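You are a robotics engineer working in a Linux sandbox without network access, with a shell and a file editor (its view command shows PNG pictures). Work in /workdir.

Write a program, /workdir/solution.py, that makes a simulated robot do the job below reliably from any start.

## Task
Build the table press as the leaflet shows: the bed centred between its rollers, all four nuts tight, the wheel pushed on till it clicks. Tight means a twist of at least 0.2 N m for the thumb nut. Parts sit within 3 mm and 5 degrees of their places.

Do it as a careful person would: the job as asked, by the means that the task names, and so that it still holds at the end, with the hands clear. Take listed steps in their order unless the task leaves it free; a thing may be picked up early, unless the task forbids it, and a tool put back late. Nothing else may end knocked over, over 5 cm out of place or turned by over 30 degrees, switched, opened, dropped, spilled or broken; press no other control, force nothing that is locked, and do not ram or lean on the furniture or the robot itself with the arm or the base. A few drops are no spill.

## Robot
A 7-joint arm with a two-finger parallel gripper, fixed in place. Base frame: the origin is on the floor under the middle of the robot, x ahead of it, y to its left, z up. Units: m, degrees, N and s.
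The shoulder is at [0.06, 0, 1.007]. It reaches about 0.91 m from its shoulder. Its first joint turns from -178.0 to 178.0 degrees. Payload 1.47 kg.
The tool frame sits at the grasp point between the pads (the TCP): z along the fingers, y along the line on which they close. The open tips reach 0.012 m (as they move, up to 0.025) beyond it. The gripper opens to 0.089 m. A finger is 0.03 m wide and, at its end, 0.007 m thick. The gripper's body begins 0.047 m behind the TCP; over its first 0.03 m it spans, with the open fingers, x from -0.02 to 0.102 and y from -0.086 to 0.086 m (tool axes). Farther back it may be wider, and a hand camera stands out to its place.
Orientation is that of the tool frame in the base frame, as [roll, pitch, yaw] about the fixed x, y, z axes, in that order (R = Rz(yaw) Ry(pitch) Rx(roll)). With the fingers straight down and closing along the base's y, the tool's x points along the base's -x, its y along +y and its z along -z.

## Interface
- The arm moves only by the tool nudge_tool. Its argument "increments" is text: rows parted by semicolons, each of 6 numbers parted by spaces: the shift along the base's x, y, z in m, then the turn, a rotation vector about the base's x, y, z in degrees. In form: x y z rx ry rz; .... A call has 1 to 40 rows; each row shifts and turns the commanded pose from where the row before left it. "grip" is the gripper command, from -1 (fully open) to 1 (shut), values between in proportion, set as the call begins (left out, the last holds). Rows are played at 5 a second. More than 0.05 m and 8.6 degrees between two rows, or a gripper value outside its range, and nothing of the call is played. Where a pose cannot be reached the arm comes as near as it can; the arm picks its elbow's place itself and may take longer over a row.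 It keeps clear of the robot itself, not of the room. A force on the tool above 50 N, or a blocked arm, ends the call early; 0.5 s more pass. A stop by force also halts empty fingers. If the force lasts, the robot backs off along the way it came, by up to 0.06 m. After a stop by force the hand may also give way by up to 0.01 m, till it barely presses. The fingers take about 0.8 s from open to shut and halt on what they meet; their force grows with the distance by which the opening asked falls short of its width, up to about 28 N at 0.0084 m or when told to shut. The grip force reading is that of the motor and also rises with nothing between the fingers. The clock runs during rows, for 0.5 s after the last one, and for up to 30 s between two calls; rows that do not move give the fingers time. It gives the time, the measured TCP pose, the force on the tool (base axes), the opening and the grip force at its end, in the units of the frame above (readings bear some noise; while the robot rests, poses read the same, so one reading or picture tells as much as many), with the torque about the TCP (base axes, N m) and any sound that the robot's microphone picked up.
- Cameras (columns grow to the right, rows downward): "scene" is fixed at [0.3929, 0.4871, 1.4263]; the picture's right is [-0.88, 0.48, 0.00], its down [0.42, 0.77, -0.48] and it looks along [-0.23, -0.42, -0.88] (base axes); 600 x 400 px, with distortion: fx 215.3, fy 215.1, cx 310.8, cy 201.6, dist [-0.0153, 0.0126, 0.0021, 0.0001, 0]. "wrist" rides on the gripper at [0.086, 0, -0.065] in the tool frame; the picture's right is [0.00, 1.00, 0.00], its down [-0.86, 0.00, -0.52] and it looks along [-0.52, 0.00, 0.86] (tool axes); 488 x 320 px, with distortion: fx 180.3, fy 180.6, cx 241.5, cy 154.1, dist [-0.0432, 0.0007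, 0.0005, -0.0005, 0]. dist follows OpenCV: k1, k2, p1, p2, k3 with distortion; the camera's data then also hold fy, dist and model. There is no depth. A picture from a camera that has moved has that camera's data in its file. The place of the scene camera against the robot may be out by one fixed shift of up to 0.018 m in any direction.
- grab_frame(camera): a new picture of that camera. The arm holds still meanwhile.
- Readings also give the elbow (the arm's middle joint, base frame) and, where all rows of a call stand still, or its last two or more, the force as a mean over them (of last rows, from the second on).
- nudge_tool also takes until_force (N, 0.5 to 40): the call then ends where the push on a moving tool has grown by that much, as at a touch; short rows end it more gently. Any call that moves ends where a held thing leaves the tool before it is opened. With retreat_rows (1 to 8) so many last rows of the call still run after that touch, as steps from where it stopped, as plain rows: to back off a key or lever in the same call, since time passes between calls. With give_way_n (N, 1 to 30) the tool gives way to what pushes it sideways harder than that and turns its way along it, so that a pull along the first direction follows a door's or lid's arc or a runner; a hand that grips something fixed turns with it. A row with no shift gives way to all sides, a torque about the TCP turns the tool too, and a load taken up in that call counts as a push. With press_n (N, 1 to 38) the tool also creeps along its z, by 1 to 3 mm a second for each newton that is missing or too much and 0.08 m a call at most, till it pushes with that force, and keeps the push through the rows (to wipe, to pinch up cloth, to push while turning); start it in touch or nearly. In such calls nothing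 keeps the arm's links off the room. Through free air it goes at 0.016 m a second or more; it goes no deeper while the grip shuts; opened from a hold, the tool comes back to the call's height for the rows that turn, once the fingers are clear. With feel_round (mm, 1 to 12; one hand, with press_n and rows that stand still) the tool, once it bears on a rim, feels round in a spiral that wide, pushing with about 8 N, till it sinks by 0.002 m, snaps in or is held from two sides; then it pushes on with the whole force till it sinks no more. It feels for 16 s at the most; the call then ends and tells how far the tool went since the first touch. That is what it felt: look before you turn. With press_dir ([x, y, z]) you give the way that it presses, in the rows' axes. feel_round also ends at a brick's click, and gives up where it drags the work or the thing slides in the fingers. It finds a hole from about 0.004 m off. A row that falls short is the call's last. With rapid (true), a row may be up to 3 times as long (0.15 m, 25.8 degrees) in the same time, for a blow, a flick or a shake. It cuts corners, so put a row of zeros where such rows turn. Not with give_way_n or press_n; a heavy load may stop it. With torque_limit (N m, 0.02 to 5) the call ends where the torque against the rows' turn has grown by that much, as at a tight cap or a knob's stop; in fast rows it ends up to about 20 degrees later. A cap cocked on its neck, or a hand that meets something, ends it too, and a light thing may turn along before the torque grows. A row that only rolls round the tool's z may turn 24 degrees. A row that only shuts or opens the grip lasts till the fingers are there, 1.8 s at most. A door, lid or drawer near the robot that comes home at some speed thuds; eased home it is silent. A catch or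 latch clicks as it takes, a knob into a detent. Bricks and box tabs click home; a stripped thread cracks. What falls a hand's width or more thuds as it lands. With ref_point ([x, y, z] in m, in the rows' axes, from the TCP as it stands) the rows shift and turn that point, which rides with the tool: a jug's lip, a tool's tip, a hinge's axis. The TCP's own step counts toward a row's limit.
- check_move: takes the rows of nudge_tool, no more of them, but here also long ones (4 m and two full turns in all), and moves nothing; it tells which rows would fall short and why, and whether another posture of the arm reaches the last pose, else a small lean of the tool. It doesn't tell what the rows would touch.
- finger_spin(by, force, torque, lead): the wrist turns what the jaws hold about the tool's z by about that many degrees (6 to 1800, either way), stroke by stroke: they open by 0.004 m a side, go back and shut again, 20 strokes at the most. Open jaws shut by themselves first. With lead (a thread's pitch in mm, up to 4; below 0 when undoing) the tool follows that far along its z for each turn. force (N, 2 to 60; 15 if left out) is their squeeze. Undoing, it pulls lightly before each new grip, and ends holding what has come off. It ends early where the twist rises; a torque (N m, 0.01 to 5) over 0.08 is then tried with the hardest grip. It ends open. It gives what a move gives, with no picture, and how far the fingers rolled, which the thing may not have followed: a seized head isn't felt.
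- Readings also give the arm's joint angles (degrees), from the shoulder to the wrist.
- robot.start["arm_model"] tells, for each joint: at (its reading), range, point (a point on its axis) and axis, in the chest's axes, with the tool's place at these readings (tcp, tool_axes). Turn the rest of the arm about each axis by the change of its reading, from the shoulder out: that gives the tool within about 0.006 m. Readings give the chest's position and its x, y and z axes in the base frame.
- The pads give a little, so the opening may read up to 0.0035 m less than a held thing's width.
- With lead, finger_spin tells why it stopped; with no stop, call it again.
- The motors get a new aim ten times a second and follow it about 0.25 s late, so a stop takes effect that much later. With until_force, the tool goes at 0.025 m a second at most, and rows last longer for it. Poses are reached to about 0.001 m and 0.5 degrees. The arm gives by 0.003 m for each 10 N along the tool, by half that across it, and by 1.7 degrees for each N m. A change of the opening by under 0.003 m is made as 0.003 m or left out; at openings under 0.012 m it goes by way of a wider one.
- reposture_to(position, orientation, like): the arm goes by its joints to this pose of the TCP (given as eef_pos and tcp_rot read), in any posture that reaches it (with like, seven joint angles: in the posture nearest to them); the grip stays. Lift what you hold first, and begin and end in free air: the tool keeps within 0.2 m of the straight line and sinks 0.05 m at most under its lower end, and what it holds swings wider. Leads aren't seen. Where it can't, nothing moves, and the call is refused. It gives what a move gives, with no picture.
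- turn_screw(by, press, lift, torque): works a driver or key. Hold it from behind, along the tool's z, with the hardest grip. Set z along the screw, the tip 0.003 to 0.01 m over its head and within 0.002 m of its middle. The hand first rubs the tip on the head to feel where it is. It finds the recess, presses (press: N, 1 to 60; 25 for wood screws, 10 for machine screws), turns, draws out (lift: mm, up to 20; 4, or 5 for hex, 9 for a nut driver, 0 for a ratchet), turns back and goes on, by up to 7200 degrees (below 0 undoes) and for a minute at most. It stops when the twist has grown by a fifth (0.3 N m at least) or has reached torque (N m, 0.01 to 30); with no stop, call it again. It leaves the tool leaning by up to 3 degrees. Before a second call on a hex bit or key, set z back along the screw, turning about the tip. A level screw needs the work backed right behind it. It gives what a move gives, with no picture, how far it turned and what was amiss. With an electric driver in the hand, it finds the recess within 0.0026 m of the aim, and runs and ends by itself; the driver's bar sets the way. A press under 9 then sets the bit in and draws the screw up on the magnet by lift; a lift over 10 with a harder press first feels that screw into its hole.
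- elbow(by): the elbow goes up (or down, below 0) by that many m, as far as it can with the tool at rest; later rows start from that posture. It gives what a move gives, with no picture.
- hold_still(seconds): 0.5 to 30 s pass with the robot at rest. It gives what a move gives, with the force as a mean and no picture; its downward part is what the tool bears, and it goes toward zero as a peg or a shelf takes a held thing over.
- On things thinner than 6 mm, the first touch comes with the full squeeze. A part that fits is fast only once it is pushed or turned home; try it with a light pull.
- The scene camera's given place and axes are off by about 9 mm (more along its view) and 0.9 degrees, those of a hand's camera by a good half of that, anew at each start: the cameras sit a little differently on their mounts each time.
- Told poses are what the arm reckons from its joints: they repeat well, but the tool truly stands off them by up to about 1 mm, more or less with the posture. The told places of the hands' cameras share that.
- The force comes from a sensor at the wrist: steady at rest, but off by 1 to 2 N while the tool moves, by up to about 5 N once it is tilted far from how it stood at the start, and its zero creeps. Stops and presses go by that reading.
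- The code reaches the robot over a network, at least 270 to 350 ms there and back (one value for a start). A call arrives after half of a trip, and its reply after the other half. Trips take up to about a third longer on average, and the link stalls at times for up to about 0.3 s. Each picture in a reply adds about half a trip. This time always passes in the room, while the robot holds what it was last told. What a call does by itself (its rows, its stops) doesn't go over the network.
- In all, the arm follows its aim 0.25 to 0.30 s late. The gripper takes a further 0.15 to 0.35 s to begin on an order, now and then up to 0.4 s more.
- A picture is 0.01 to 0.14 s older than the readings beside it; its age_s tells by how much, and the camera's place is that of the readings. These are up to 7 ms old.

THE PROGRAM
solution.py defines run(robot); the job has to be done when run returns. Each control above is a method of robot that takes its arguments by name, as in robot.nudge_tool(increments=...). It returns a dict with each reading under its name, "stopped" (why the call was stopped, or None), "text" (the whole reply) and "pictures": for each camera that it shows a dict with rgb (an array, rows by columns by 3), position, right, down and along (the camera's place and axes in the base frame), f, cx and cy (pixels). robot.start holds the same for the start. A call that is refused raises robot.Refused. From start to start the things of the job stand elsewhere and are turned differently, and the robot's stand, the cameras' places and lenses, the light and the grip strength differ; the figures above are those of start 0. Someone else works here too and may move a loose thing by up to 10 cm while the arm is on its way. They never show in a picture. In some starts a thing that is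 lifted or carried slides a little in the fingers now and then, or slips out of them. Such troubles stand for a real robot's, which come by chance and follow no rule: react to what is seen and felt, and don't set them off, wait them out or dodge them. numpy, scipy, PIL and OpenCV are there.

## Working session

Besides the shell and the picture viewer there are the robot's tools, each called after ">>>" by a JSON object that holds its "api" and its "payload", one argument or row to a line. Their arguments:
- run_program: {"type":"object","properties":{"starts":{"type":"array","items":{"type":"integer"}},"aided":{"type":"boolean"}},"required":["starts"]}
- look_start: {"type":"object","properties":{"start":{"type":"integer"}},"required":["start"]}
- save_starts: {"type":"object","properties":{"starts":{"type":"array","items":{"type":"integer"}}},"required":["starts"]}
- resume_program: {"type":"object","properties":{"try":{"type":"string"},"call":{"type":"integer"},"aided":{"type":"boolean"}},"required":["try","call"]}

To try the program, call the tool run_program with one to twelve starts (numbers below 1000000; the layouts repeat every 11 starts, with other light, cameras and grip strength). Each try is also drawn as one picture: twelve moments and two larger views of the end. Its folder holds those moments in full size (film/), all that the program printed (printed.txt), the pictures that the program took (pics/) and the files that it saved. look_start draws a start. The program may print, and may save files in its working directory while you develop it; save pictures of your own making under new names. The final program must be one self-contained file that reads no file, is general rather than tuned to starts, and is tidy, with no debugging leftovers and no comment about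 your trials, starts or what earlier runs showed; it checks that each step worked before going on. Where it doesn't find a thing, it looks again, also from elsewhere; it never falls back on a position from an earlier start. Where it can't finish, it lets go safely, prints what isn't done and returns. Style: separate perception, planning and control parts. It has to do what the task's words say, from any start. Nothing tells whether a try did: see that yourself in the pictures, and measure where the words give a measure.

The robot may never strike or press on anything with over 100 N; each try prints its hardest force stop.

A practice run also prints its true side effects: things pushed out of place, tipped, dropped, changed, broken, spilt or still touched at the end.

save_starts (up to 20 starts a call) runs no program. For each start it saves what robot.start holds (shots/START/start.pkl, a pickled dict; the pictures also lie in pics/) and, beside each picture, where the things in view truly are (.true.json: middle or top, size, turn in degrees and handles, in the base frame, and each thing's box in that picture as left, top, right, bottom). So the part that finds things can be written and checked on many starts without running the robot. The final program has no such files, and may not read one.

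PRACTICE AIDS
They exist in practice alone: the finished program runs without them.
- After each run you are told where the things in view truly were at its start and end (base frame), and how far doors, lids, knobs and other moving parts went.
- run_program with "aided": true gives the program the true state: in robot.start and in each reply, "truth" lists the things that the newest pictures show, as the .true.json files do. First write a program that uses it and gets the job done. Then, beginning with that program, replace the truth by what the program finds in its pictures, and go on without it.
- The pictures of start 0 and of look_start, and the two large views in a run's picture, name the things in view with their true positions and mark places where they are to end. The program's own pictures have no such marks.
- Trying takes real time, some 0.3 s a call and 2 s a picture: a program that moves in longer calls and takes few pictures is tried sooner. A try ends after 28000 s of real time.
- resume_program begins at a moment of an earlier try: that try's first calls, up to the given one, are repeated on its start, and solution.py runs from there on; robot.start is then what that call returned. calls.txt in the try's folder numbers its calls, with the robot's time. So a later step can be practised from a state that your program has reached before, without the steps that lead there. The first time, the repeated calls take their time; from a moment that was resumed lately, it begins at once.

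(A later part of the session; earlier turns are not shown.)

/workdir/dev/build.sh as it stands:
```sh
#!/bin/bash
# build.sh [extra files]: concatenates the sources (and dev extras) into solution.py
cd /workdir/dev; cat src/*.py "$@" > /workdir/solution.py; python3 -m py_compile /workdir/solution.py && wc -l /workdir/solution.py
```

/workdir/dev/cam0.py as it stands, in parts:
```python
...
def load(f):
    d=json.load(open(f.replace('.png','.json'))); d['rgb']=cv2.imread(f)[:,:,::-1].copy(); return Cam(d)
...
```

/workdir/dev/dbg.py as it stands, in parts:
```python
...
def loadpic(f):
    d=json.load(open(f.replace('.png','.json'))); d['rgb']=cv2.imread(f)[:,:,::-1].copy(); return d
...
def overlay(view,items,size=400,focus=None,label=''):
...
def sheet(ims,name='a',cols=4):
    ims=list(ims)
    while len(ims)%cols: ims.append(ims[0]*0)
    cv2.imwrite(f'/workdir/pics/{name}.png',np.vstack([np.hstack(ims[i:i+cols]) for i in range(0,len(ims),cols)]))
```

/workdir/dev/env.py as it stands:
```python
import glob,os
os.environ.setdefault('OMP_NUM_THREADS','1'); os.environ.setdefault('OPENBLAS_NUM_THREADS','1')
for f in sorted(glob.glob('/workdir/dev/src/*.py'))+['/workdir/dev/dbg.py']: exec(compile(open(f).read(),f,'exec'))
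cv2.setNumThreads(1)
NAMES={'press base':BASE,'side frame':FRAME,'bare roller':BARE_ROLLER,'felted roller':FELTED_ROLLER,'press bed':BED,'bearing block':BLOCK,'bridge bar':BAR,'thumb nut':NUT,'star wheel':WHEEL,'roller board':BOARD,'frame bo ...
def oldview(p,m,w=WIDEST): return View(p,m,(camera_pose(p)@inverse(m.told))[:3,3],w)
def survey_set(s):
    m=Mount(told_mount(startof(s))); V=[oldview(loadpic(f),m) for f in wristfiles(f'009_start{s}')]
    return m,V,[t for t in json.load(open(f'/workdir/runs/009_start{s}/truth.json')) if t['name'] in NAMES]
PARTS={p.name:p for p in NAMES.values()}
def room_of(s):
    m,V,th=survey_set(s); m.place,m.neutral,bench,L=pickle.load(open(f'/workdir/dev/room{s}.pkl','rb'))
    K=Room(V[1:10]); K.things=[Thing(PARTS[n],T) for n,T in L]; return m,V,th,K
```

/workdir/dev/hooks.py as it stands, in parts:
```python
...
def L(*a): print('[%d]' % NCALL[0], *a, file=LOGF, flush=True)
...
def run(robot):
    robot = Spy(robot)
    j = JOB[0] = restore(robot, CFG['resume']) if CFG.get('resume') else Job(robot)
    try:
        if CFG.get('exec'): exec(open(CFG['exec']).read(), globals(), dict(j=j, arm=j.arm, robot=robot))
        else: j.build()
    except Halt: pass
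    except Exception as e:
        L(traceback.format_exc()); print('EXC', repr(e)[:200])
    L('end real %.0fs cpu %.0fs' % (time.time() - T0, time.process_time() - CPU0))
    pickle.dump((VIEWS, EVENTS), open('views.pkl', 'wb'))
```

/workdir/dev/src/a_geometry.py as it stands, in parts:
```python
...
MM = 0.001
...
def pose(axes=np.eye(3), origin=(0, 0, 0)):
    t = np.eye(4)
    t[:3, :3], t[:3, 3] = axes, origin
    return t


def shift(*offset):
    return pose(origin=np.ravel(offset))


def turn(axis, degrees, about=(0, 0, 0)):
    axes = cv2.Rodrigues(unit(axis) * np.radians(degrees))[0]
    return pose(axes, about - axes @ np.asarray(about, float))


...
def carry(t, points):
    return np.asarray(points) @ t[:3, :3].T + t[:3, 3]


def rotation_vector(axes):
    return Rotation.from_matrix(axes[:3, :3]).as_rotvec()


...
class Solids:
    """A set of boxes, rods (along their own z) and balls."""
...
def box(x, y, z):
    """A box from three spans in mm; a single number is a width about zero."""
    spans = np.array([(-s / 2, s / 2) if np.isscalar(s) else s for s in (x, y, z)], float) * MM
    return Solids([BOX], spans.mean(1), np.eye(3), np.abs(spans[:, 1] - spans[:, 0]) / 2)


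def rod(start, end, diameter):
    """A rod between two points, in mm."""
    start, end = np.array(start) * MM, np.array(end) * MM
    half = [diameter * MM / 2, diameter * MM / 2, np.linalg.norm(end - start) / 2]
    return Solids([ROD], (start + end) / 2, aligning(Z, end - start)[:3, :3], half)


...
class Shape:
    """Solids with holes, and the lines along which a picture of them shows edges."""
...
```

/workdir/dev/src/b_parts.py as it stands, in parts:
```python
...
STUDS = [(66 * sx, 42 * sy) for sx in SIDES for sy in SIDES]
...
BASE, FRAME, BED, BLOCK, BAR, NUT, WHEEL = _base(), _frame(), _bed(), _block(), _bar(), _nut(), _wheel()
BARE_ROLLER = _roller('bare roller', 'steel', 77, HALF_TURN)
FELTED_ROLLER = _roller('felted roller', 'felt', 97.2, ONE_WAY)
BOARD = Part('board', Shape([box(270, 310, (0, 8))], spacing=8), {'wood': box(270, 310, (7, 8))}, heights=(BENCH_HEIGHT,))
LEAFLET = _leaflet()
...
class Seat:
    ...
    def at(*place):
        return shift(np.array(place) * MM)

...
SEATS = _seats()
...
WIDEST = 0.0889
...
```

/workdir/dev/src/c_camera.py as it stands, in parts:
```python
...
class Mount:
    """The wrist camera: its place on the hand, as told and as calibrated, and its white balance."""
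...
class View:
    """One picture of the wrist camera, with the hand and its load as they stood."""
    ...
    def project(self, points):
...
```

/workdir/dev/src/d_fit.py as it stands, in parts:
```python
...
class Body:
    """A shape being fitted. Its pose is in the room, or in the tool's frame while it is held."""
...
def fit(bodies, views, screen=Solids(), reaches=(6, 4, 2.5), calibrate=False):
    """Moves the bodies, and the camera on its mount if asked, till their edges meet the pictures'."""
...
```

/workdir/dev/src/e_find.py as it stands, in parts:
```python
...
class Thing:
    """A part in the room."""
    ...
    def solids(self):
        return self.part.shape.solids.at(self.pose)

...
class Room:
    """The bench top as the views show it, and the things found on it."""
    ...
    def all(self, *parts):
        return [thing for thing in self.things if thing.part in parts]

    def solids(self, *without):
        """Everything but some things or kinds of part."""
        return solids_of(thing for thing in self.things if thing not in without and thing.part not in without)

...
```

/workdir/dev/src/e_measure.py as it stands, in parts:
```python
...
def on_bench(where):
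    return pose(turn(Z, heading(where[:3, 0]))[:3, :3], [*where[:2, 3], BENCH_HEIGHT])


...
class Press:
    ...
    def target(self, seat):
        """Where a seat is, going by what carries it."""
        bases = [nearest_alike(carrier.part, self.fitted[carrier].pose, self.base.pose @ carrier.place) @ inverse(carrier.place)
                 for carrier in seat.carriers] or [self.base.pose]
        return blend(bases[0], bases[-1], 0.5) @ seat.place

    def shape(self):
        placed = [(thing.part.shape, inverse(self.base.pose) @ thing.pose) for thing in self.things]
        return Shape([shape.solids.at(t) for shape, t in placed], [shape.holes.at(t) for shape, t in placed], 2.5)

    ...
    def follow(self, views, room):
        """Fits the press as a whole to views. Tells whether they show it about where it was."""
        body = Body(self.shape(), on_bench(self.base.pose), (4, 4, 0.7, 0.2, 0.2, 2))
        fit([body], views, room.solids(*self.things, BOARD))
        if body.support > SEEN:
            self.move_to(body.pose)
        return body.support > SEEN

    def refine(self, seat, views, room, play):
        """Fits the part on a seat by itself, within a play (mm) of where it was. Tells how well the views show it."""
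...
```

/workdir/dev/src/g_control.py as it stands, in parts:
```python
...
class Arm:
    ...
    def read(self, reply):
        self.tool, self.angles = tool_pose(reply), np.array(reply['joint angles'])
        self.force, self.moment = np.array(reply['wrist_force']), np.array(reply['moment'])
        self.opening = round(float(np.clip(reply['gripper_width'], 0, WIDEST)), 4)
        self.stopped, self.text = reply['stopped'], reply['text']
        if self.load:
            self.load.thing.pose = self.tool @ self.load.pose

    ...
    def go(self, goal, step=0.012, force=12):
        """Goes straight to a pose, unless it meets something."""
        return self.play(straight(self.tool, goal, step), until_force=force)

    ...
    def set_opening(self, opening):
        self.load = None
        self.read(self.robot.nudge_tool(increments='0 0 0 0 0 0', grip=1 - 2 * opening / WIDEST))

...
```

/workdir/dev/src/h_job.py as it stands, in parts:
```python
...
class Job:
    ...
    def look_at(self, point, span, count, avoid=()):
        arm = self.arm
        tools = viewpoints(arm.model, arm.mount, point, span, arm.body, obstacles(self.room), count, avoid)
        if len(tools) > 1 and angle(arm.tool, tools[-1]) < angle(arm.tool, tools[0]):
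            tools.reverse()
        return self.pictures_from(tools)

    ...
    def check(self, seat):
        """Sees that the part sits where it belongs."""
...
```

```bash
cd /workdir/runs/013_start0; grep -v '  \. nudge' log.txt | cut -c1-220; echo; grep '  \. ' log.txt | tail -45 | cut -c1-200
```

```text
[1]   . repos 1 {} t4 [ 457.4   69.3 1013.9] F [ 0.4 -0.4  0.5] M [0.07 0.09 0.05] w88.8 j3 -1 j7 0 
[19] calibrate v0,1,2,3,4,5,6,7,8 [ 1.39  0.85 10.05 -0.2  -0.01 -0.17] [415.31 412.72 740.05] -9.878949754972432
[19] stock True leaflet 0.60 [556 629] | base 0.64 [415 413] | board 0.89 [563 172] | board 0.58 [203 576] | bed 0.76 [212 568] | frame 0.72 [192 698] | frame 0.70 [-25 658] | wheel 0.70 [678 203] | roller 0.64 [524 147]
[38] calibrate v9,10,11,12,13,14 [ 0.05  1.53  9.75 -0.18 -0.07 -0.  ] [414.   412.33 740.4 ] -10.163164771293031
[38] === seat 0 side frame real 114s cpu 48s
[46] recognise side frame True v15,16,17 score 0.75 at [190.55 696.81 792.84] up [-0.  0.  1.] moved [-1.2  -1.15  0.66]
[46] plan side frame final cost 1.5 w16 tip [ 0. -5. 62.] lean 15/15 2.7s
[50] still_there v18 [-0.22  0.27 -0.02  0.09  0.17 -0.12]
[56] held v19 sup 0.83 n 180  d [-0.35  0.27 -0.5 ] [ 0.45 -0.08  0.18]
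[58]   . repos 1 {} t172 [ 193.1  693.1 1030.5] F [ 0.1 -0.2 -3. ] M [0.01 0.02 0.02] w16.0 j3 2 j7 -144 
[61] held v20 sup 0.84 n 180  d [ 0.09  0.1  -0.19] [-0.09 -0.08 -0.09]
[61] follow v20 True [-0.03 -0.05 -0.19  0.14  0.15 -0.06] z 740.2
[63] held v21 sup 0.83 n 180  d [ 0.11  0.   -0.08] [ 0.    0.03 -0.  ]
[63] follow v21 True [-0.09  0.26 -0.06  0.04 -0.01  0.02] z 740.1
[67] BINDS
[70] BINDS
[75] BINDS
[78] BINDS
[81] BINDS
[84] BINDS
[87] BINDS
[90] BINDS
[93] BINDS
[96] BINDS
[99] BINDS
[102] BINDS
[104] SETBACK the side frame does not go on to its seat
[104] Traceback (most recent call last):
  File "solution.py", line 1972, in run
    else: j.build()
          ~~~~~~~^^
  File "solution.py", line 1885, in build
    self.fit_part(seat)
    ~~~~~~~~~~~~~^^^^^^
  File "solution.py", line 1917, in w
    r = f(*a, **k)
  File "solution.py", line 1871, in fit_part
    self.slide_in(seat, goal, seat.entry - 1 * MM if seat.part is NUT else 0)
    ~~~~~~~~~~~~~^^^^^^^^^^^^^^^^^^^^^^^^^^^^^^^^^^^^^^^^^^^^^^^^^^^^^^^^^^^^
  File "solution.py", line 1917, in w
    r = f(*a, **k)
  File "solution.py", line 1831, in slide_in
    raise Setback(f'the {seat.part.name} does not go on to its seat')
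<run_path>.Setback: the side frame does not go on to its seat

[104] end real 250s cpu 52s

[58]   . repos 1 {} t172 [ 193.1  693.1 1030.5] F [ 0.1 -0.2 -3. ] M [0.01 0.02 0.02] w16.0 j3 2 j7 -144 
[59]   . nudge 36 {} t181 [349.5 425.8 991.1] F [ 0.1  0.4 -3.8] M [-0.08  0.02 -0.01] w16.0 j3 -25 j7 -27 
[60]   . nudge 3 {} t182 [348.5 426.  980.3] F [-0.1  0.6 -3.6] M [-0.09 -0.01  0.  ] w16.0 j3 -25 j7 -26 
[62]   . nudge 10 {'until_force': 4} t186 [349.2 425.3 963.5] F [ 0.1  0.7 -3.9] M [-0.12  0.02 -0.01] w16.0 j3 -24 j7 -26 
[64]   . nudge 4 {'until_force': 4} t188 [349.5 425.1 959.3] F [ 0.   0.2 -3.5] M [-0.05 -0.01 -0.01] w16.0 j3 -24 j7 -27 
[65]   . nudge 4 {} t190 [349.6 425.1 959.4] F [-0.1  0.3 -3.5] M [-0.05 -0.01  0.  ] w16.0 j3 -24 j7 -27 mean force: [-0.05, 0.24, -3.66]
[66]   . nudge 11 {'until_force': 3} t193 [350.  425.1 950.2] F [-0.1  0.4 -3.9] M [-0.08 -0.01  0.  ] w16.0 j3 -24 j7 -26 
[67]   . nudge 40 {'until_force': 3} t195 [350.  425.2 941.9] F [ 0.   0.3 -3.9] M [-0.06  0.04 -0.01] w16.0 j3 -24 j7 -26 stopped in row 6: the force on the tool changed by as much as was asked; the 
[68]   . nudge 4 {} t197 [350.1 425.4 942.5] F [ 0.1  0.4 -3.8] M [-0.07  0.02  0.  ] w16.0 j3 -24 j7 -26 mean force: [-0.04, 0.29, -3.81]
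[69]   . nudge 2 {} t198 [350.1 425.4 942.4] F [ 0.   0.3 -3.7] M [-0.05  0.    0.  ] w16.0 j3 -24 j7 -26 
[70]   . nudge 40 {'until_force': 5} t200 [350.  425.3 941.7] F [ 0.3  0.5 -4. ] M [-0.09  0.03 -0.02] w16.0 j3 -24 j7 -26 stopped in row 3: the force on the tool changed by as much as was asked; the 
[71]   . nudge 4 {} t201 [350.  425.5 942.5] F [-0.1  0.8 -3.8] M [-0.12  0.05 -0.02] w16.0 j3 -24 j7 -26 mean force: [-0.13, 0.59, -3.91]
[72]   . nudge 2 {} t202 [350.  425.4 942.5] F [-0.1  0.5 -3.9] M [-0.08  0.05 -0.03] w16.0 j3 -24 j7 -26 
[73]   . nudge 40 {'until_force': 7} t211 [349.7 424.9 862.4] F [-0.1  0.8 -3.5] M [-0.12  0.01 -0.01] w16.0 j3 -22 j7 -26 
[74]   . nudge 10 {'until_force': 7} t214 [349.5 424.6 844.4] F [-0.1  0.5 -4. ] M [-0.06  0.01 -0.01] w16.0 j3 -21 j7 -26 
[75]   . nudge 8 {'until_force': 7} t216 [349.8 425.5 842.5] F [-0.2  0.5 -3.3] M [-0.07 -0.03 -0.01] w16.0 j3 -21 j7 -26 stopped in row 6: the force on the tool changed by as much as was asked; the c
[76]   . nudge 4 {} t218 [349.8 425.5 842.5] F [-0.3  0.4 -3.6] M [-0.07 -0.04  0.01] w16.0 j3 -21 j7 -26 mean force: [-0.23, 0.59, -3.54]
[77]   . nudge 2 {} t220 [349.8 425.5 842.5] F [-0.3  0.8 -3.5] M [-0.11 -0.03  0.  ] w16.0 j3 -21 j7 -26 
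[78]   . nudge 6 {'until_force': 9} t221 [349.8 425.4 842.5] F [-0.4  0.2 -2.8] M [-0.06 -0.05  0.02] w16.0 j3 -21 j7 -26 stopped in row 5: the force on the tool changed by as much as was asked; the c
[79]   . nudge 4 {} t223 [349.8 425.5 842.5] F [-0.2  0.6 -3.4] M [-0.1  -0.03  0.02] w16.0 j3 -21 j7 -26 mean force: [-0.13, 0.53, -3.41]
[80]   . nudge 2 {} t224 [349.8 425.5 842.5] F [-0.2  0.8 -3.6] M [-0.12 -0.02  0.01] w16.0 j3 -21 j7 -26 
[81]   . nudge 6 {'until_force': 11} t227 [349.7 425.4 842.5] F [ 0.   0.3 -2.8] M [-0.09  0.    0.  ] w16.0 j3 -20 j7 -26 stopped in row 6: the force on the tool changed by as much as was asked; the 
[82]   . nudge 4 {} t228 [349.8 425.5 842.5] F [ 0.   0.5 -3.7] M [-0.09  0.    0.  ] w16.0 j3 -20 j7 -26 mean force: [-0.09, 0.51, -3.46]
[83]   . nudge 2 {} t230 [349.8 425.5 842.5] F [ 0.   0.6 -3.7] M [-0.11  0.    0.  ] w16.0 j3 -20 j7 -26 
[84]   . nudge 6 {'until_force': 12} t232 [349.7 425.4 842.5] F [-0.2  0.3 -2.7] M [-0.08 -0.01  0.01] w16.0 j3 -20 j7 -26 stopped in row 6: the force on the tool changed by as much as was asked; the 
[85]   . nudge 4 {} t234 [349.8 425.5 842.5] F [ 0.   0.5 -3.7] M [-0.09  0.    0.  ] w16.0 j3 -20 j7 -26 mean force: [-0.11, 0.47, -3.44]
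[86]   . nudge 2 {} t235 [349.8 425.5 842.5] F [-0.1  0.6 -3.7] M [-0.11 -0.02  0.01] w16.0 j3 -20 j7 -26 
[87]   . nudge 6 {'until_force': 12} t237 [349.7 425.5 842.4] F [-0.3  0.1 -2.8] M [-0.06 -0.01  0.01] w16.0 j3 -20 j7 -26 stopped in row 6: the force on the tool changed by as much as was asked; the 
[88]   . nudge 4 {} t239 [349.8 425.6 842.5] F [-0.2  0.6 -3.8] M [-0.11 -0.02  0.01] w16.0 j3 -20 j7 -26 mean force: [-0.13, 0.4, -3.61]
[89]   . nudge 2 {} t240 [349.8 425.6 842.5] F [ 0.1  0.2 -3.9] M [-0.07  0.02  0.  ] w16.0 j3 -20 j7 -26 
[90]   . nudge 6 {'until_force': 12} t243 [349.8 425.5 842.4] F [ 0.   0.2 -3. ] M [-0.07  0.01  0.  ] w16.0 j3 -20 j7 -26 stopped in row 6: the force on the tool changed by as much as was asked; the 
[91]   . nudge 4 {} t244 [349.8 425.6 842.4] F [-0.2  0.3 -3.8] M [-0.07 -0.01  0.01] w16.0 j3 -20 j7 -26 mean force: [-0.09, 0.38, -3.56]
[92]   . nudge 2 {} t246 [349.8 425.6 842.4] F [-0.1  0.2 -3.7] M [-0.05  0.    0.  ] w16.0 j3 -20 j7 -26 
[93]   . nudge 6 {'until_force': 12} t248 [349.8 425.4 842.4] F [ 0.   0.3 -2.8] M [-0.08  0.03 -0.01] w16.0 j3 -20 j7 -26 stopped in row 6: the force on the tool changed by as much as was asked; the 
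[94]   . nudge 4 {} t250 [349.8 425.5 842.4] F [-0.1  0.5 -3.5] M [-0.08  0.    0.  ] w16.0 j3 -20 j7 -26 mean force: [0.07, 0.4, -3.66]
[95]   . nudge 2 {} t251 [349.8 425.5 842.4] F [ 0.1  0.4 -3.9] M [-0.09  0.01 -0.01] w16.0 j3 -20 j7 -26 
[96]   . nudge 6 {'until_force': 12} t253 [349.8 425.4 842.4] F [ 0.1  0.1 -2.9] M [-0.05  0.03  0.  ] w16.0 j3 -20 j7 -26 stopped in row 6: the force on the tool changed by as much as was asked; the 
[97]   . nudge 4 {} t255 [349.8 425.5 842.4] F [ 0.2  0.5 -3.7] M [-0.1   0.02  0.  ] w16.0 j3 -20 j7 -26 mean force: [0.18, 0.4, -3.58]
[98]   . nudge 2 {} t256 [349.8 425.6 842.4] F [ 0.2  0.6 -4. ] M [-0.11  0.03 -0.01] w16.0 j3 -20 j7 -26 
[99]   . nudge 6 {'until_force': 12} t259 [349.8 425.4 842.4] F [ 0.   0.4 -2.9] M [-0.09  0.03  0.  ] w16.0 j3 -20 j7 -26 stopped in row 6: the force on the tool changed by as much as was asked; the 
[100]   . nudge 4 {} t260 [349.8 425.5 842.4] F [ 0.2  0.5 -3.6] M [-0.08  0.03  0.  ] w16.0 j3 -20 j7 -26 mean force: [0.18, 0.46, -3.52]
[101]   . nudge 2 {} t262 [349.8 425.5 842.4] F [ 0.1  0.4 -3.7] M [-0.07  0.03 -0.01] w16.0 j3 -20 j7 -26 
[102]   . nudge 6 {'until_force': 12} t264 [349.8 425.4 842.4] F [ 0.1  0.6 -3.1] M [-0.08  0.01  0.  ] w16.0 j3 -20 j7 -26 stopped in row 6: the force on the tool changed by as much as was asked; the
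[103]   . nudge 4 {} t266 [349.8 425.6 842.3] F [ 0.2  0.6 -3.8] M [-0.11  0.04 -0.01] w16.0 j3 -20 j7 -26 mean force: [0.26, 0.53, -3.67]
[104]   . nudge 2 {} t267 [349.8 425.6 842.3] F [ 0.4  0.5 -3.7] M [-0.09  0.06 -0.02] w16.0 j3 -20 j7 -26 
```

View /workdir/runs/013_start0/film.png

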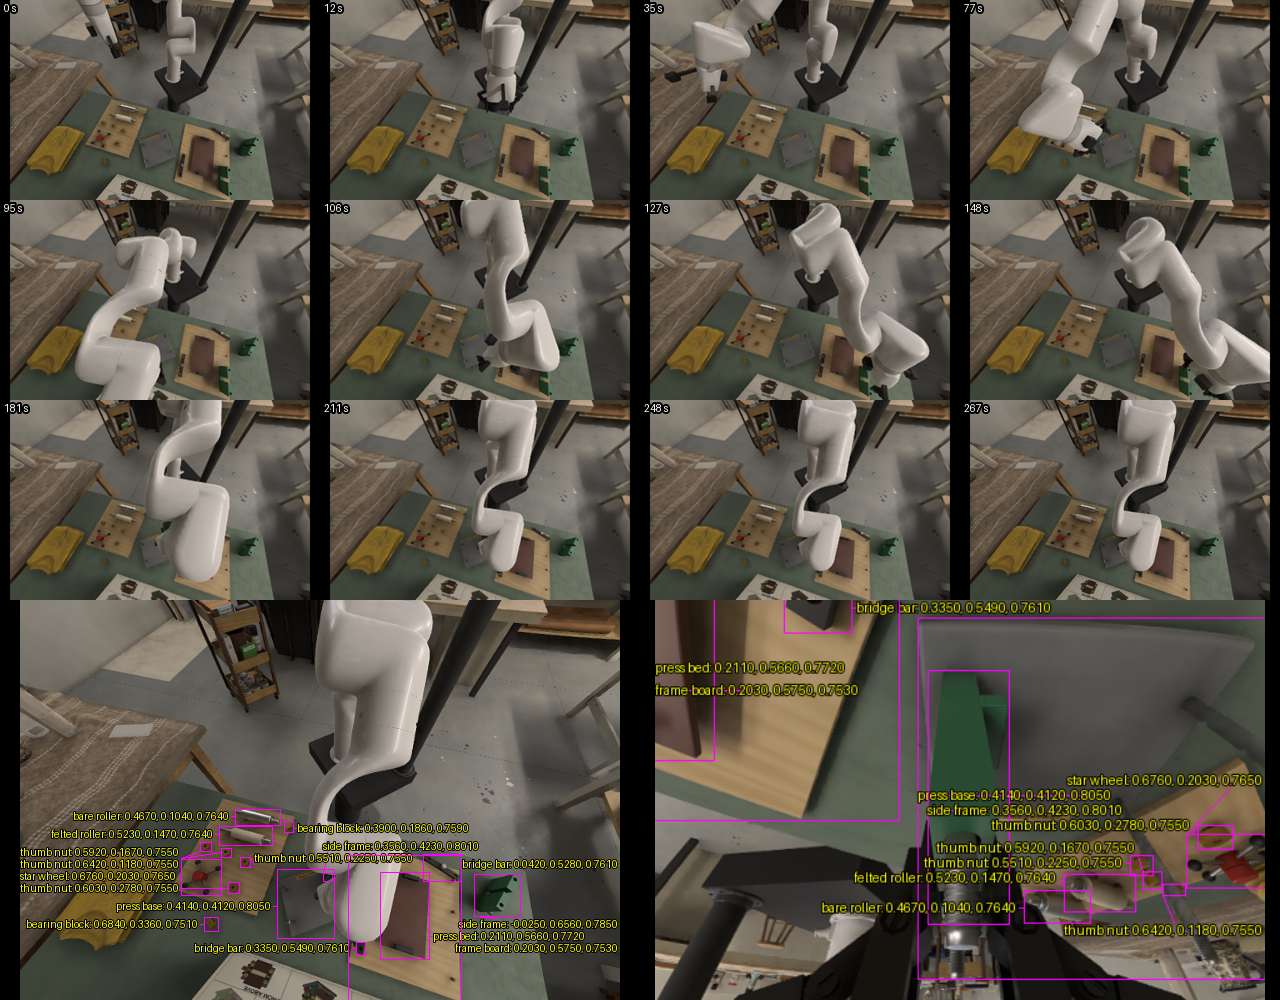

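```bash
cd /workdir/dev; ls ../runs/013_start0 ../runs/013_start0/film | head -50 | tr '\n' ' '; grep -m1 'stopped in' ../runs/013_start0/log.txt | cut -c130-; cat >> env.py <<'EOF'
ALLP = [LEAFLET, BASE, BOARD, BED, FRAME, WHEEL, FELTED_ROLLER, BARE_ROLLER, BAR, NUT, BLOCK]
class Run:
    def __init__(s,name):
        s.dir=glob.glob(f'/workdir/runs/{name}*')[0]; s.meta,s.events=pickle.load(open(s.dir+'/views.pkl','rb'))
        s.files=sorted(glob.glob(s.dir+'/pics/*wrist.png'))[-len(s.meta):]
    def view(s,i,mount=None):
        d=s.meta[i]
        if mount is None: mount=Mount(d['mount'][0]); mount.place=d['mount'][1].copy(); mount.neutral=d['mount'][2]
        v=View(loadpic(s.files[i]),mount,d['pos'],d['opening'],ALLP[d['load'][0]].shape.solids.at(d['load'][1]) if d['load'] else Solids()); v.index=i; return v
    def room(s,i):
        K=Room.__new__(Room); K.things=[Thing(ALLP[k],T,c) for k,T,c in s.meta[i]['things']]
        st=sorted(glob.glob(s.dir+'/state*.pkl'))
        if st: K.cells,K.bare,K.edge=pickle.load(open(st[0],'rb'))['room']
        return K
    def show(s,idx,kinds=None,size=380,cols=4):
        ims=[]
        for i in idx:
            es=[e for e in s.events if i in e[1] and (not kinds or e[0] in kinds)]
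            order={'held':0,'refine':1,'rec':0,'still':0,'follow':2}; es.sort(key=lambda e:order[e[0]])
            items=[(ALLP[k].shape,T) for e in es for k,T in e[2]] or [(BASE.shape,shift(9,9,9))]
            ims.append(overlay(s.view(i),items,size,label=f'v{i} '+(es[0][0] if es else '')))
        sheet(ims,cols=min(cols,len(ims)))
EOF
cat > x1.py <<'EOF'
L('start'); 
arm.load=None
arm.set_opening(0.026); arm.go(arm.tool@shift(0,0,-0.05),5*MM); arm.set_opening(WIDEST)
seat=SEATS[0]; t=min(j.room.all(FRAME),key=lambda t:np.linalg.norm(t.middle-j.press.base.middle)); t.pose=j.press.target(seat); j.press.fitted[seat]=t
j.check(seat)
B=j.press.base.pose
vs=j.look_at(carry(B,[-0.066,0,0.016]),0.11,4)
j.press.follow(vs,j.room); j.press.refine(seat,vs,j.room,2)
EOF
echo '{"resume":"/workdir/runs/013_start0/state0.pkl","exec":"/workdir/dev/x1.py"}' > cfg.json
```

```text
../runs/013_start0: calls.txt film film.png log.txt pics printed.txt solution.py state0.pkl views.pkl  ../runs/013_start0/film: 00_0s.png 01_12s.png 02_35s.png 03_77s.png 04_95s.png 05_106s.png 06_127s.png 07_148s.png 08_181s.png 09_211s.png 10_248s.png 11_267s.png d in row 6: the force on the tool changed by as much as was asked; the commanded pose now lies on the row's line, as far along as the tool got
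```

>>> {"api": "resume_program", "payload": {
  "try": "013_start0",
  "call": 76
}}

```text
start 0: the program ran to its end; ended at 225 s after 3 calls; force stops 0; side effects: none; picture: runs/014_start0/film.png
truly, at the start (base frame, m): press base middle [0.414, 0.412, 0.805], turned -10.0 degrees; side frame middle [-0.025, 0.656, 0.785], turned 106.0 degrees; side frame middle [0.191, 0.697, 0.793], turned 138.0 degrees; bare roller middle [0.467, 0.104, 0.764], turned 46.0 degrees; felted roller middle [0.523, 0.147, 0.764], turned 46.0 degrees; press bed middle [0.211, 0.566, 0.772], turned -45.0 degrees; bearing block middle [0.39, 0.186, 0.759], turned 180.0 degrees; bridge bar middle [0.042, 0.528, 0.761], turned 25.0 degrees; bearing block middle [0.684, 0.336, 0.751], turned 110.0 degrees; bridge bar middle [0.335, 0.549, 0.761], turned -45.0 degrees; thumb nut middle [0.603, 0.278, 0.755], turned -44.0 degrees; thumb nut middle [0.551, 0.225, 0.755], turned -44.0 degrees; thumb nut middle [0.592, 0.167, 0.755], turned -44.0 degrees; thumb nut middle [0.642, 0.118, 0.755], turned -44.0 degrees; star wheel middle [0.676, 0.203, 0.765], turned -44.0 degrees; roller board middle [0.562, 0.172, 0.747], turned -44.0 degrees
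truly, at the end (base frame, m): press base middle [0.414, 0.412, 0.805], turned -10.0 degrees; side frame middle [-0.025, 0.656, 0.785], turned 106.0 degrees; side frame middle [0.356, 0.423, 0.801], turned -10.0 degrees; bare roller middle [0.467, 0.104, 0.764], turned 46.0 degrees; felted roller middle [0.523, 0.147, 0.764], turned 46.0 degrees; press bed middle [0.211, 0.566, 0.772], turned -45.0 degrees; bearing block middle [0.39, 0.186, 0.759], turned 180.0 degrees; bridge bar middle [0.042, 0.528, 0.761], turned 25.0 degrees; bearing block middle [0.684, 0.336, 0.751], turned 110.0 degrees; bridge bar middle [0.335, 0.549, 0.761], turned -45.0 degrees; thumb nut middle [0.603, 0.278, 0.755], turned -44.0 degrees; thumb nut middle [0.551, 0.225, 0.755], turned -44.0 degrees; thumb nut middle [0.592, 0.167, 0.755], turned -44.0 degrees; thumb nut middle [0.642, 0.118, 0.755], turned -44.0 degrees; star wheel middle [0.676, 0.203, 0.765], turned -44.0 degrees; frame board middle [0.203, 0.575, 0.753], turned -45.0 degrees
EXC NameError("name 'j' is not defined")
```

```bash
cd /workdir/dev; sed -i "s/exec(open(CFG\['exec'\]).read(), globals(), dict(j=j, arm=j.arm, robot=robot))/exec(open(CFG['exec']).read(), dict(globals(), j=j, arm=j.arm, robot=robot))/" hooks.py; ./build.sh hooks.py
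```

```text
1977 /workdir/solution.py
```

>>> {"api": "resume_program", "payload": {
  "try": "013_start0",
  "call": 76
}}

```text
start 0: the program ran to its end; ended at 272 s after 18 calls; force stops 0; side effects: none; picture: runs/015_start0/film.png
truly, at the start (base frame, m): press base middle [0.414, 0.412, 0.805], turned -10.0 degrees; side frame middle [-0.025, 0.656, 0.785], turned 106.0 degrees; side frame middle [0.191, 0.697, 0.793], turned 138.0 degrees; bare roller middle [0.467, 0.104, 0.764], turned 46.0 degrees; felted roller middle [0.523, 0.147, 0.764], turned 46.0 degrees; press bed middle [0.211, 0.566, 0.772], turned -45.0 degrees; bearing block middle [0.39, 0.186, 0.759], turned 180.0 degrees; bridge bar middle [0.042, 0.528, 0.761], turned 25.0 degrees; bearing block middle [0.684, 0.336, 0.751], turned 110.0 degrees; bridge bar middle [0.335, 0.549, 0.761], turned -45.0 degrees; thumb nut middle [0.603, 0.278, 0.755], turned -44.0 degrees; thumb nut middle [0.551, 0.225, 0.755], turned -44.0 degrees; thumb nut middle [0.592, 0.167, 0.755], turned -44.0 degrees; thumb nut middle [0.642, 0.118, 0.755], turned -44.0 degrees; star wheel middle [0.676, 0.203, 0.765], turned -44.0 degrees; roller board middle [0.562, 0.172, 0.747], turned -44.0 degrees
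truly, at the end (base frame, m): press base middle [0.414, 0.412, 0.805], turned -10.0 degrees; side frame middle [-0.025, 0.656, 0.785], turned 106.0 degrees; side frame middle [0.356, 0.423, 0.801], turned -10.0 degrees; bare roller middle [0.467, 0.104, 0.764], turned 46.0 degrees; felted roller middle [0.523, 0.147, 0.764], turned 46.0 degrees; press bed middle [0.211, 0.566, 0.772], turned -45.0 degrees; bearing block middle [0.39, 0.186, 0.759], turned 180.0 degrees; bridge bar middle [0.042, 0.528, 0.761], turned 25.0 degrees; bearing block middle [0.684, 0.336, 0.751], turned 110.0 degrees; bridge bar middle [0.335, 0.549, 0.761], turned -45.0 degrees; thumb nut middle [0.603, 0.278, 0.755], turned -44.0 degrees; thumb nut middle [0.551, 0.225, 0.755], turned -44.0 degrees; thumb nut middle [0.592, 0.167, 0.755], turned -44.0 degrees; thumb nut middle [0.642, 0.118, 0.755], turned -44.0 degrees; star wheel middle [0.676, 0.203, 0.765], turned -44.0 degrees; frame board middle [0.203, 0.575, 0.753], turned -45.0 degrees
```

```bash
cd /workdir/dev; grep -v '  \. ' ../runs/015*/log.txt | cut -c1-200; python3 -c "
exec(open('env.py').read())
r=Run('015'); ims=[]
for i in range(2,len(r.meta)):
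    im=cv2.imread(r.files[i]); ims.append(cv2.resize((255*(im/255)**0.7).astype(np.uint8),None,fx=1.6,fy=1.6,interpolation=cv2.INTER_CUBIC))
sheet(ims,cols=2)"
```

```text
[38] start
[45] follow v0,1 True [ 0.53 -0.1   0.43  0.17  0.24 -0.14] z 740.8
[45] refine side frame v0,1 sup 0.84 off [-0.  0. -0.] -> [0.06 0.19 0.88] ang 0.5
[56] follow v2,3,4,5 True [ 0.05 -0.45  0.14 -0.2  -0.28  0.04] z 741.0
[56] refine side frame v2,3,4,5 sup 0.76 off [0.06 0.19 0.88] -> [0.3  0.28 1.04] ang 0.4
[56] end real 34s cpu 1s
```

View /workdir/pics/a.png

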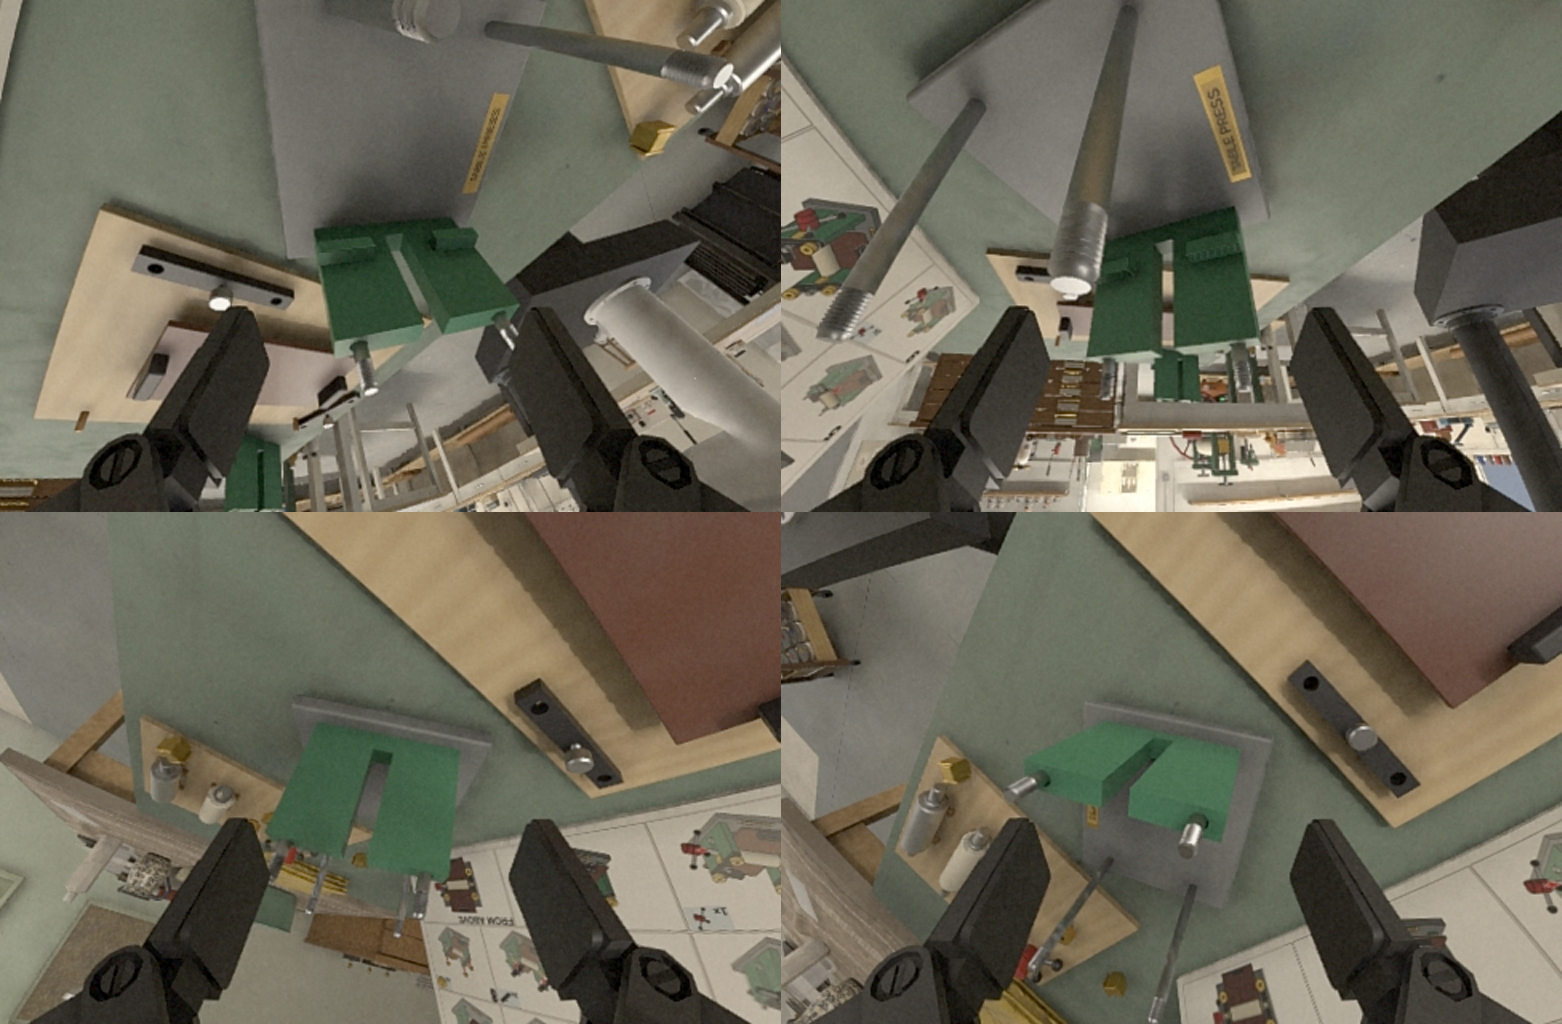

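```bash
cd /workdir/dev; cat > t10.py <<'EOF'
exec(open('/workdir/dev/env.py').read())
def dpose(a, b): return np.r_[(b[:3, 3] - a[:3, 3]) @ a[:3, :3] * 1e3, np.degrees(rotation_vector(a[:3, :3].T @ b[:3, :3]))].round(2)
r=Run('013'); m=r.view(15).mount; K=r.room(15); b=K.all(BASE)[0]; V=[r.view(i,m) for i in range(9,15)]; S=K.solids(b,BOARD)
for vs in (V,V+[r.view(i,m) for i in range(0,9)]):
    B=Body(BASE.shape,b.pose,(10,10,10,1,1,5)); fit([B],vs,S,(4,3,2.5,2.5),True); print(dpose(m.told,m.place),B.pose[:3,3]*1e3,dpose(on_bench(B.pose),B.pose),B.support)
B=Body(BASE.shape,b.pose,(10,10,10,1,1,5)); fit([B],V,S,(4,3,2.5,2.5),True)
# edge groups: mean outward residual solved as free pieces
pieces={'label':[box(70,(-70,-57.5),(13.3,13.8))],'plate':[box(168.6,149.3,(0,13.4))]}
for k,(x,y) in enumerate(STUDS): pieces[f'stud{k}']=[rod((x,y,14),(x,y,127),7.6)]
for n,p in pieces.items():
    c=Body(Shape(p,spacing=1.5),B.pose,(3,3,3,.01,.01,.01)); fit([c],V,S,(3,2.5)); print(n,dpose(B.pose,c.pose),round(c.support,2))
ims=[]
for v in V:
    for q in ([0.085,-0.075,0.008],[-0.066,0.042,0.125]):
        ims.append(overlay(v,[(BASE.shape,B.pose)],260,focus=v.project(carry(B.pose,q+0.014*np.array([X,-X,Y,-Y,Z,-Z])))))
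sheet(ims,cols=6)
EOF
python3 t10.py
```

```text
[-0.07  1.88  9.25 -0.21  0.   -0.06] [413.942  412.4014 741.2777] [ 0.    0.    1.28 -0.05  0.03  0.  ] 0.6755390418813069
[-0.31  1.94  9.29 -0.19  0.1  -0.23] [413.9608 412.403  741.2945] [ 0.    0.    1.29 -0.03  0.05  0.  ] 0.6798317807149723
label [ 0.    0.68  1.18 -0.   -0.   -0.  ] 0.77
plate [-0.28 -0.12 -0.12  0.    0.   -0.  ] 0.49
stud0 [ 0.1   0.1   1.27  0.   -0.   -0.  ] 0.75
stud1 [ 0.18 -0.11  1.62  0.   -0.   -0.  ] 0.78
stud2 [-0.17  0.07  1.23  0.   -0.    0.  ] 0.78
stud3 [-0.04 -0.08  1.24 -0.   -0.    0.  ] 0.76
```

View /workdir/pics/a.png

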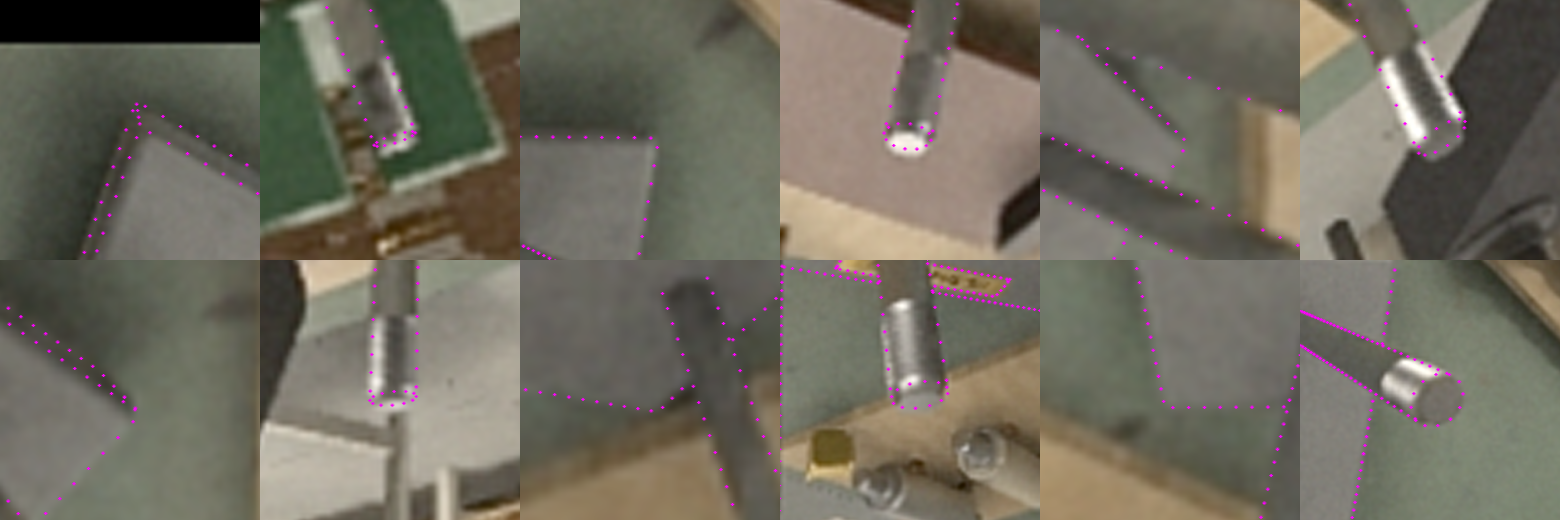

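```bash
cd /workdir/dev; cat > ed.py <<'EOF'
def sub(f,a,b,n=1):
    f='/workdir/dev/'+(f if '.' in f else __import__('glob').glob('/workdir/dev/src/'+f+'*.py')[0][len('/workdir/dev/'):])
    s=open(f).read(); assert s.count(a)>=1,(f,a[:80]); assert n==0 or s.count(a)==1,('many',f,a[:80]); open(f,'w').write(s.replace(a,b))
EOF
python3 - <<'EOF'
from ed import sub
sub('b_','''    plate = box(168.6, 149.3, (0, 13.4))
    label = box(70, (-70, -57.5), (13.3, 13.8))
    studs = [rod((x, y, 12), (x, y, 127), 7.6) for x, y in STUDS]
    swatches = {'grey': box(168, 149, (12, 13.4)), 'label': label}''','''    plate = box(168.6, 149.2, (1, 14.8))
    label = box(70, (-69.5, -57), (14.7, 16.2))
    studs = [rod((x, y, 14), (x, y, 129), 7.6) for x, y in STUDS]
    swatches = {'grey': box(168, 149, (14, 16)), 'label': label}''')
sub('b_',"at(66 * s, 0, 13.7) @ turn(Z, 90 + 90 * s), {115: (X, Y)}","at(66 * s, 0, 16) @ turn(Z, 90 + 90 * s), {113: (X, Y)}")
sub('b_',"73.5","76",0); sub('b_',"at(0, 0, 35.5)","at(0, 0, 38)"); sub('b_',"at(0, 0, 51.5), {77.5:","at(0, 0, 54), {75:")
sub('b_',"80.5), {22.8: (Y,), 17.6","83), {23: (Y,), 17.8"); sub('b_',"104), {25:","106), {23:"); sub('b_',"114), {15:","116), {13:")
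sub('h_',"force = min(force + 2, 12)","force = min(force + 4, 15)")
EOF
echo '{"stop":10}' > cfg.json; ./build.sh hooks.py; grep '  \. ' ../runs/013_start0/log.txt | head -42 | cut -c1-90
```

```text
1977 /workdir/solution.py
[1]   . repos 1 {} t4 [ 457.4   69.3 1013.9] F [ 0.4 -0.4  0.5] M [0.07 0.09 0.05] w88.8 j
[2]   . nudge 3 {} t5 [ 457.4   69.4 1014.1] F [ 0.1 -0.5  0.6] M [0.07 0.06 0.04] w88.8 j
[4]   . nudge 10 {} t9 [ 390.7  231.4 1013.4] F [ 0.2 -0.5  0.7] M [0.05 0.07 0.05] w88.8 
[6]   . nudge 10 {} t12 [ 262.   349.5 1013.6] F [-0.2 -0.3  0.6] M [ 0.01 -0.01  0.02] w8
[8]   . nudge 10 {} t16 [  95.4  401.4 1013.2] F [0.1 0.1 0.4] M [-0.05  0.    0.01] w88.8
[10]   . nudge 11 {} t19 [  39.7  588.7 1008.2] F [-0.3  0.   0. ] M [-0.01 -0.05 -0.02] w
[12]   . nudge 12 {} t23 [ 262.   553.5 1007.6] F [-0.2 -0.3  0.8] M [-0.03  0.    0.01] w
[14]   . nudge 12 {} t27 [ 455.   437.6 1007.3] F [-0.1 -0.5  0.6] M [0.03 0.02 0.04] w88.
[16]   . nudge 12 {} t31 [ 589.3  257.3 1007.1] F [ 0.2 -0.5  0.9] M [0.04 0.1  0.06] w88.
[18]   . nudge 12 {} t35 [ 647.7   40.8 1007.7] F [ 0.3 -0.3  0.5] M [0.05 0.08 0.04] w88.
[20]   . nudge 25 {} t72 [458.3 371.3 932.3] F [-0.1  0.2 -0.3] M [-0.03 -0.02  0.01] w88.
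[21]   . nudge 5 {'until_force': 12} t75 [458.  371.4 883.8] F [-0.1  0.6 -0.2] M [-0.08 -
[23]   . nudge 5 {} t77 [458.1 371.6 933.4] F [-0.1  0.7 -0.1] M [-0.11 -0.02  0.03] w88.8
[24]   . nudge 17 {} t82 [423.4 411.2 916.1] F [ 0.1  0.2 -0.3] M [-0.03  0.    0.  ] w88.
[25]   . nudge 3 {} t83 [422.9 412.1 898.3] F [ 0.   0.2 -0.1] M [-0.04 -0.02  0.01] w88.8
[27]   . nudge 13 {'until_force': 12} t88 [408.1 479.8 878.8] F [ 0.5  0.6 -0.5] M [-0.11 
[29]   . nudge 8 {'until_force': 12} t92 [450.  448.2 888.1] F [ 0.   0.5 -0.4] M [-0.09  
[31]   . nudge 4 {} t95 [449.7 447.9 930.5] F [ 0.2  0.8 -0.7] M [-0.14  0.05  0.01] w88.8
[32]   . nudge 23 {} t100 [372.8 453.6 931.4] F [0.5 0.1 0. ] M [-0.01  0.05 -0.03] w88.8 
[33]   . nudge 5 {'until_force': 12} t103 [372.9 454.7 883.6] F [0.2 0.1 0.1] M [ 0.01  0.
[35]   . nudge 5 {} t106 [373.3 454.2 932.9] F [ 0.3 -0.1 -0.5] M [ 0.01  0.01 -0.01] w88.
[36]   . nudge 17 {} t110 [407.6 413.3 916.3] F [ 0.1  0.2 -0.5] M [-0.03  0.    0.  ] w88
[37]   . nudge 3 {} t112 [407.4 413.4 898.6] F [ 0.1  0.3 -0.1] M [-0.04  0.    0.  ] w88.
[39]   . nudge 3 {} t114 [406.8 413.6 917. ] F [ 0.   0.4 -0.1] M [-0.06 -0.03  0.  ] w88.
[40]   . nudge 19 {} t119 [145.6 675.8 927.9] F [0.3 0.  0.4] M [0.   0.08 0.02] w88.8 j3 
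[41]   . nudge 5 {'until_force': 12} t122 [146.  676.6 879.9] F [ 0.1 -0.3  0.4] M [0.03 0
[43]   . nudge 17 {'until_force': 12} t127 [187.  662.7 888.5] F [-0.2  0.1  0.1] M [-0.02
[45]   . nudge 37 {'until_force': 12} t136 [182.7 662.8 888.6] F [-0.2  0.   0. ] M [ 0.01
[47]   . nudge 40 {'until_force': 12} t148 [183.1 680.  883. ] F [0.2 0.  0.2] M [-0.01  0
[48]   . nudge 17 {'until_force': 12} t153 [184.4 682.1 882.3] F [0.1 0.  0.1] M [-0.01  0
[49]   . nudge 1 {'grip': 0.46} t154 [184.4 682.1 882.3] F [0.  0.1 0.2] M [-0.02 -0.01  0
[51]   . nudge 3 {'until_force': 6} t157 [188.8 685.7 863.7] F [0.2 0.1 0.3] M [-0.02  0.0
[52]   . nudge 17 {'until_force': 5} t161 [193.1 692.  834.7] F [ 0.  -0.1  0.3] M [ 0.01 
[53]   . nudge 1 {'grip': 1.0} t163 [193.1 692.2 834.7] F [-0.2  0.8  0.4] M [0.07 0.02 0.
[54]   . nudge 4 {} t165 [193.2 692.3 834.7] F [-0.1 -0.8  0.5] M [-0.15  0.07  0.03] w16.
[55]   . nudge 9 {'until_force': 25} t167 [193.  692.5 865.2] F [ 0.   0.1 -3.1] M [-0.01 
[57]   . nudge 8 {} t170 [193.2 692.7 991.1] F [ 0.   0.  -3.1] M [-0.01  0.    0.01] w16.
[58]   . repos 1 {} t172 [ 193.1  693.1 1030.5] F [ 0.1 -0.2 -3. ] M [0.01 0.02 0.02] w16.
[59]   . nudge 36 {} t181 [349.5 425.8 991.1] F [ 0.1  0.4 -3.8] M [-0.08  0.02 -0.01] w16
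[60]   . nudge 3 {} t182 [348.5 426.  980.3] F [-0.1  0.6 -3.6] M [-0.09 -0.01  0.  ] w16.
[62]   . nudge 10 {'until_force': 4} t186 [349.2 425.3 963.5] F [ 0.1  0.7 -3.9] M [-0.12 
[64]   . nudge 4 {'until_force': 4} t188 [349.5 425.1 959.3] F [ 0.   0.2 -3.5] M [-0.05 -
```

>>> {"api": "run_program", "payload": {
  "starts": [0]
}}

```text
start 0: the program ran to its end; ended at 912 s after 329 calls; force stops 0; side effects: tp block1 is still touched; picture: runs/016_start0/film.png
truly, at the start (base frame, m): press base middle [0.414, 0.412, 0.805], turned -10.0 degrees; side frame middle [-0.025, 0.656, 0.785], turned 106.0 degrees; side frame middle [0.191, 0.697, 0.793], turned 138.0 degrees; bare roller middle [0.467, 0.104, 0.764], turned 46.0 degrees; felted roller middle [0.523, 0.147, 0.764], turned 46.0 degrees; press bed middle [0.211, 0.566, 0.772], turned -45.0 degrees; bearing block middle [0.39, 0.186, 0.759], turned 180.0 degrees; bridge bar middle [0.042, 0.528, 0.761], turned 25.0 degrees; bearing block middle [0.684, 0.336, 0.751], turned 110.0 degrees; bridge bar middle [0.335, 0.549, 0.761], turned -45.0 degrees; thumb nut middle [0.603, 0.278, 0.755], turned -44.0 degrees; thumb nut middle [0.551, 0.225, 0.755], turned -44.0 degrees; thumb nut middle [0.592, 0.167, 0.755], turned -44.0 degrees; thumb nut middle [0.642, 0.118, 0.755], turned -44.0 degrees; star wheel middle [0.676, 0.203, 0.765], turned -44.0 degrees; roller board middle [0.562, 0.172, 0.747], turned -44.0 degrees
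truly, at the end (base frame, m): press base middle [0.414, 0.412, 0.805], turned -10.0 degrees; side frame middle [0.474, 0.401, 0.801], turned 170.0 degrees; side frame middle [0.355, 0.422, 0.801], turned -10.0 degrees; felted roller middle [0.425, 0.411, 0.816], turned -100.0 degrees; press bed middle [0.416, 0.413, 0.806], turned 170.0 degrees; bearing block middle [0.349, 0.423, 0.834], turned 170.0 degrees; bridge bar middle [0.042, 0.528, 0.761], turned 25.0 degrees; bearing block middle [0.478, 0.402, 0.851], turned 170.0 degrees; bridge bar middle [0.335, 0.549, 0.761], turned -45.0 degrees; thumb nut middle [0.603, 0.278, 0.755], turned -44.0 degrees; thumb nut middle [0.592, 0.167, 0.755], turned -44.0 degrees; thumb nut middle [0.642, 0.118, 0.755], turned -44.0 degrees; star wheel middle [0.676, 0.203, 0.765], turned -44.0 degrees; press leaflet middle [0.566, 0.635, 0.873], turned -45.0 degrees; roller board middle [0.562, 0.172, 0.747], turned -44.0 degrees; frame board middle [0.203, 0.575, 0.753], turned -45.0 degrees
EXC Setback('the bearing block does not go on to its seat')
```

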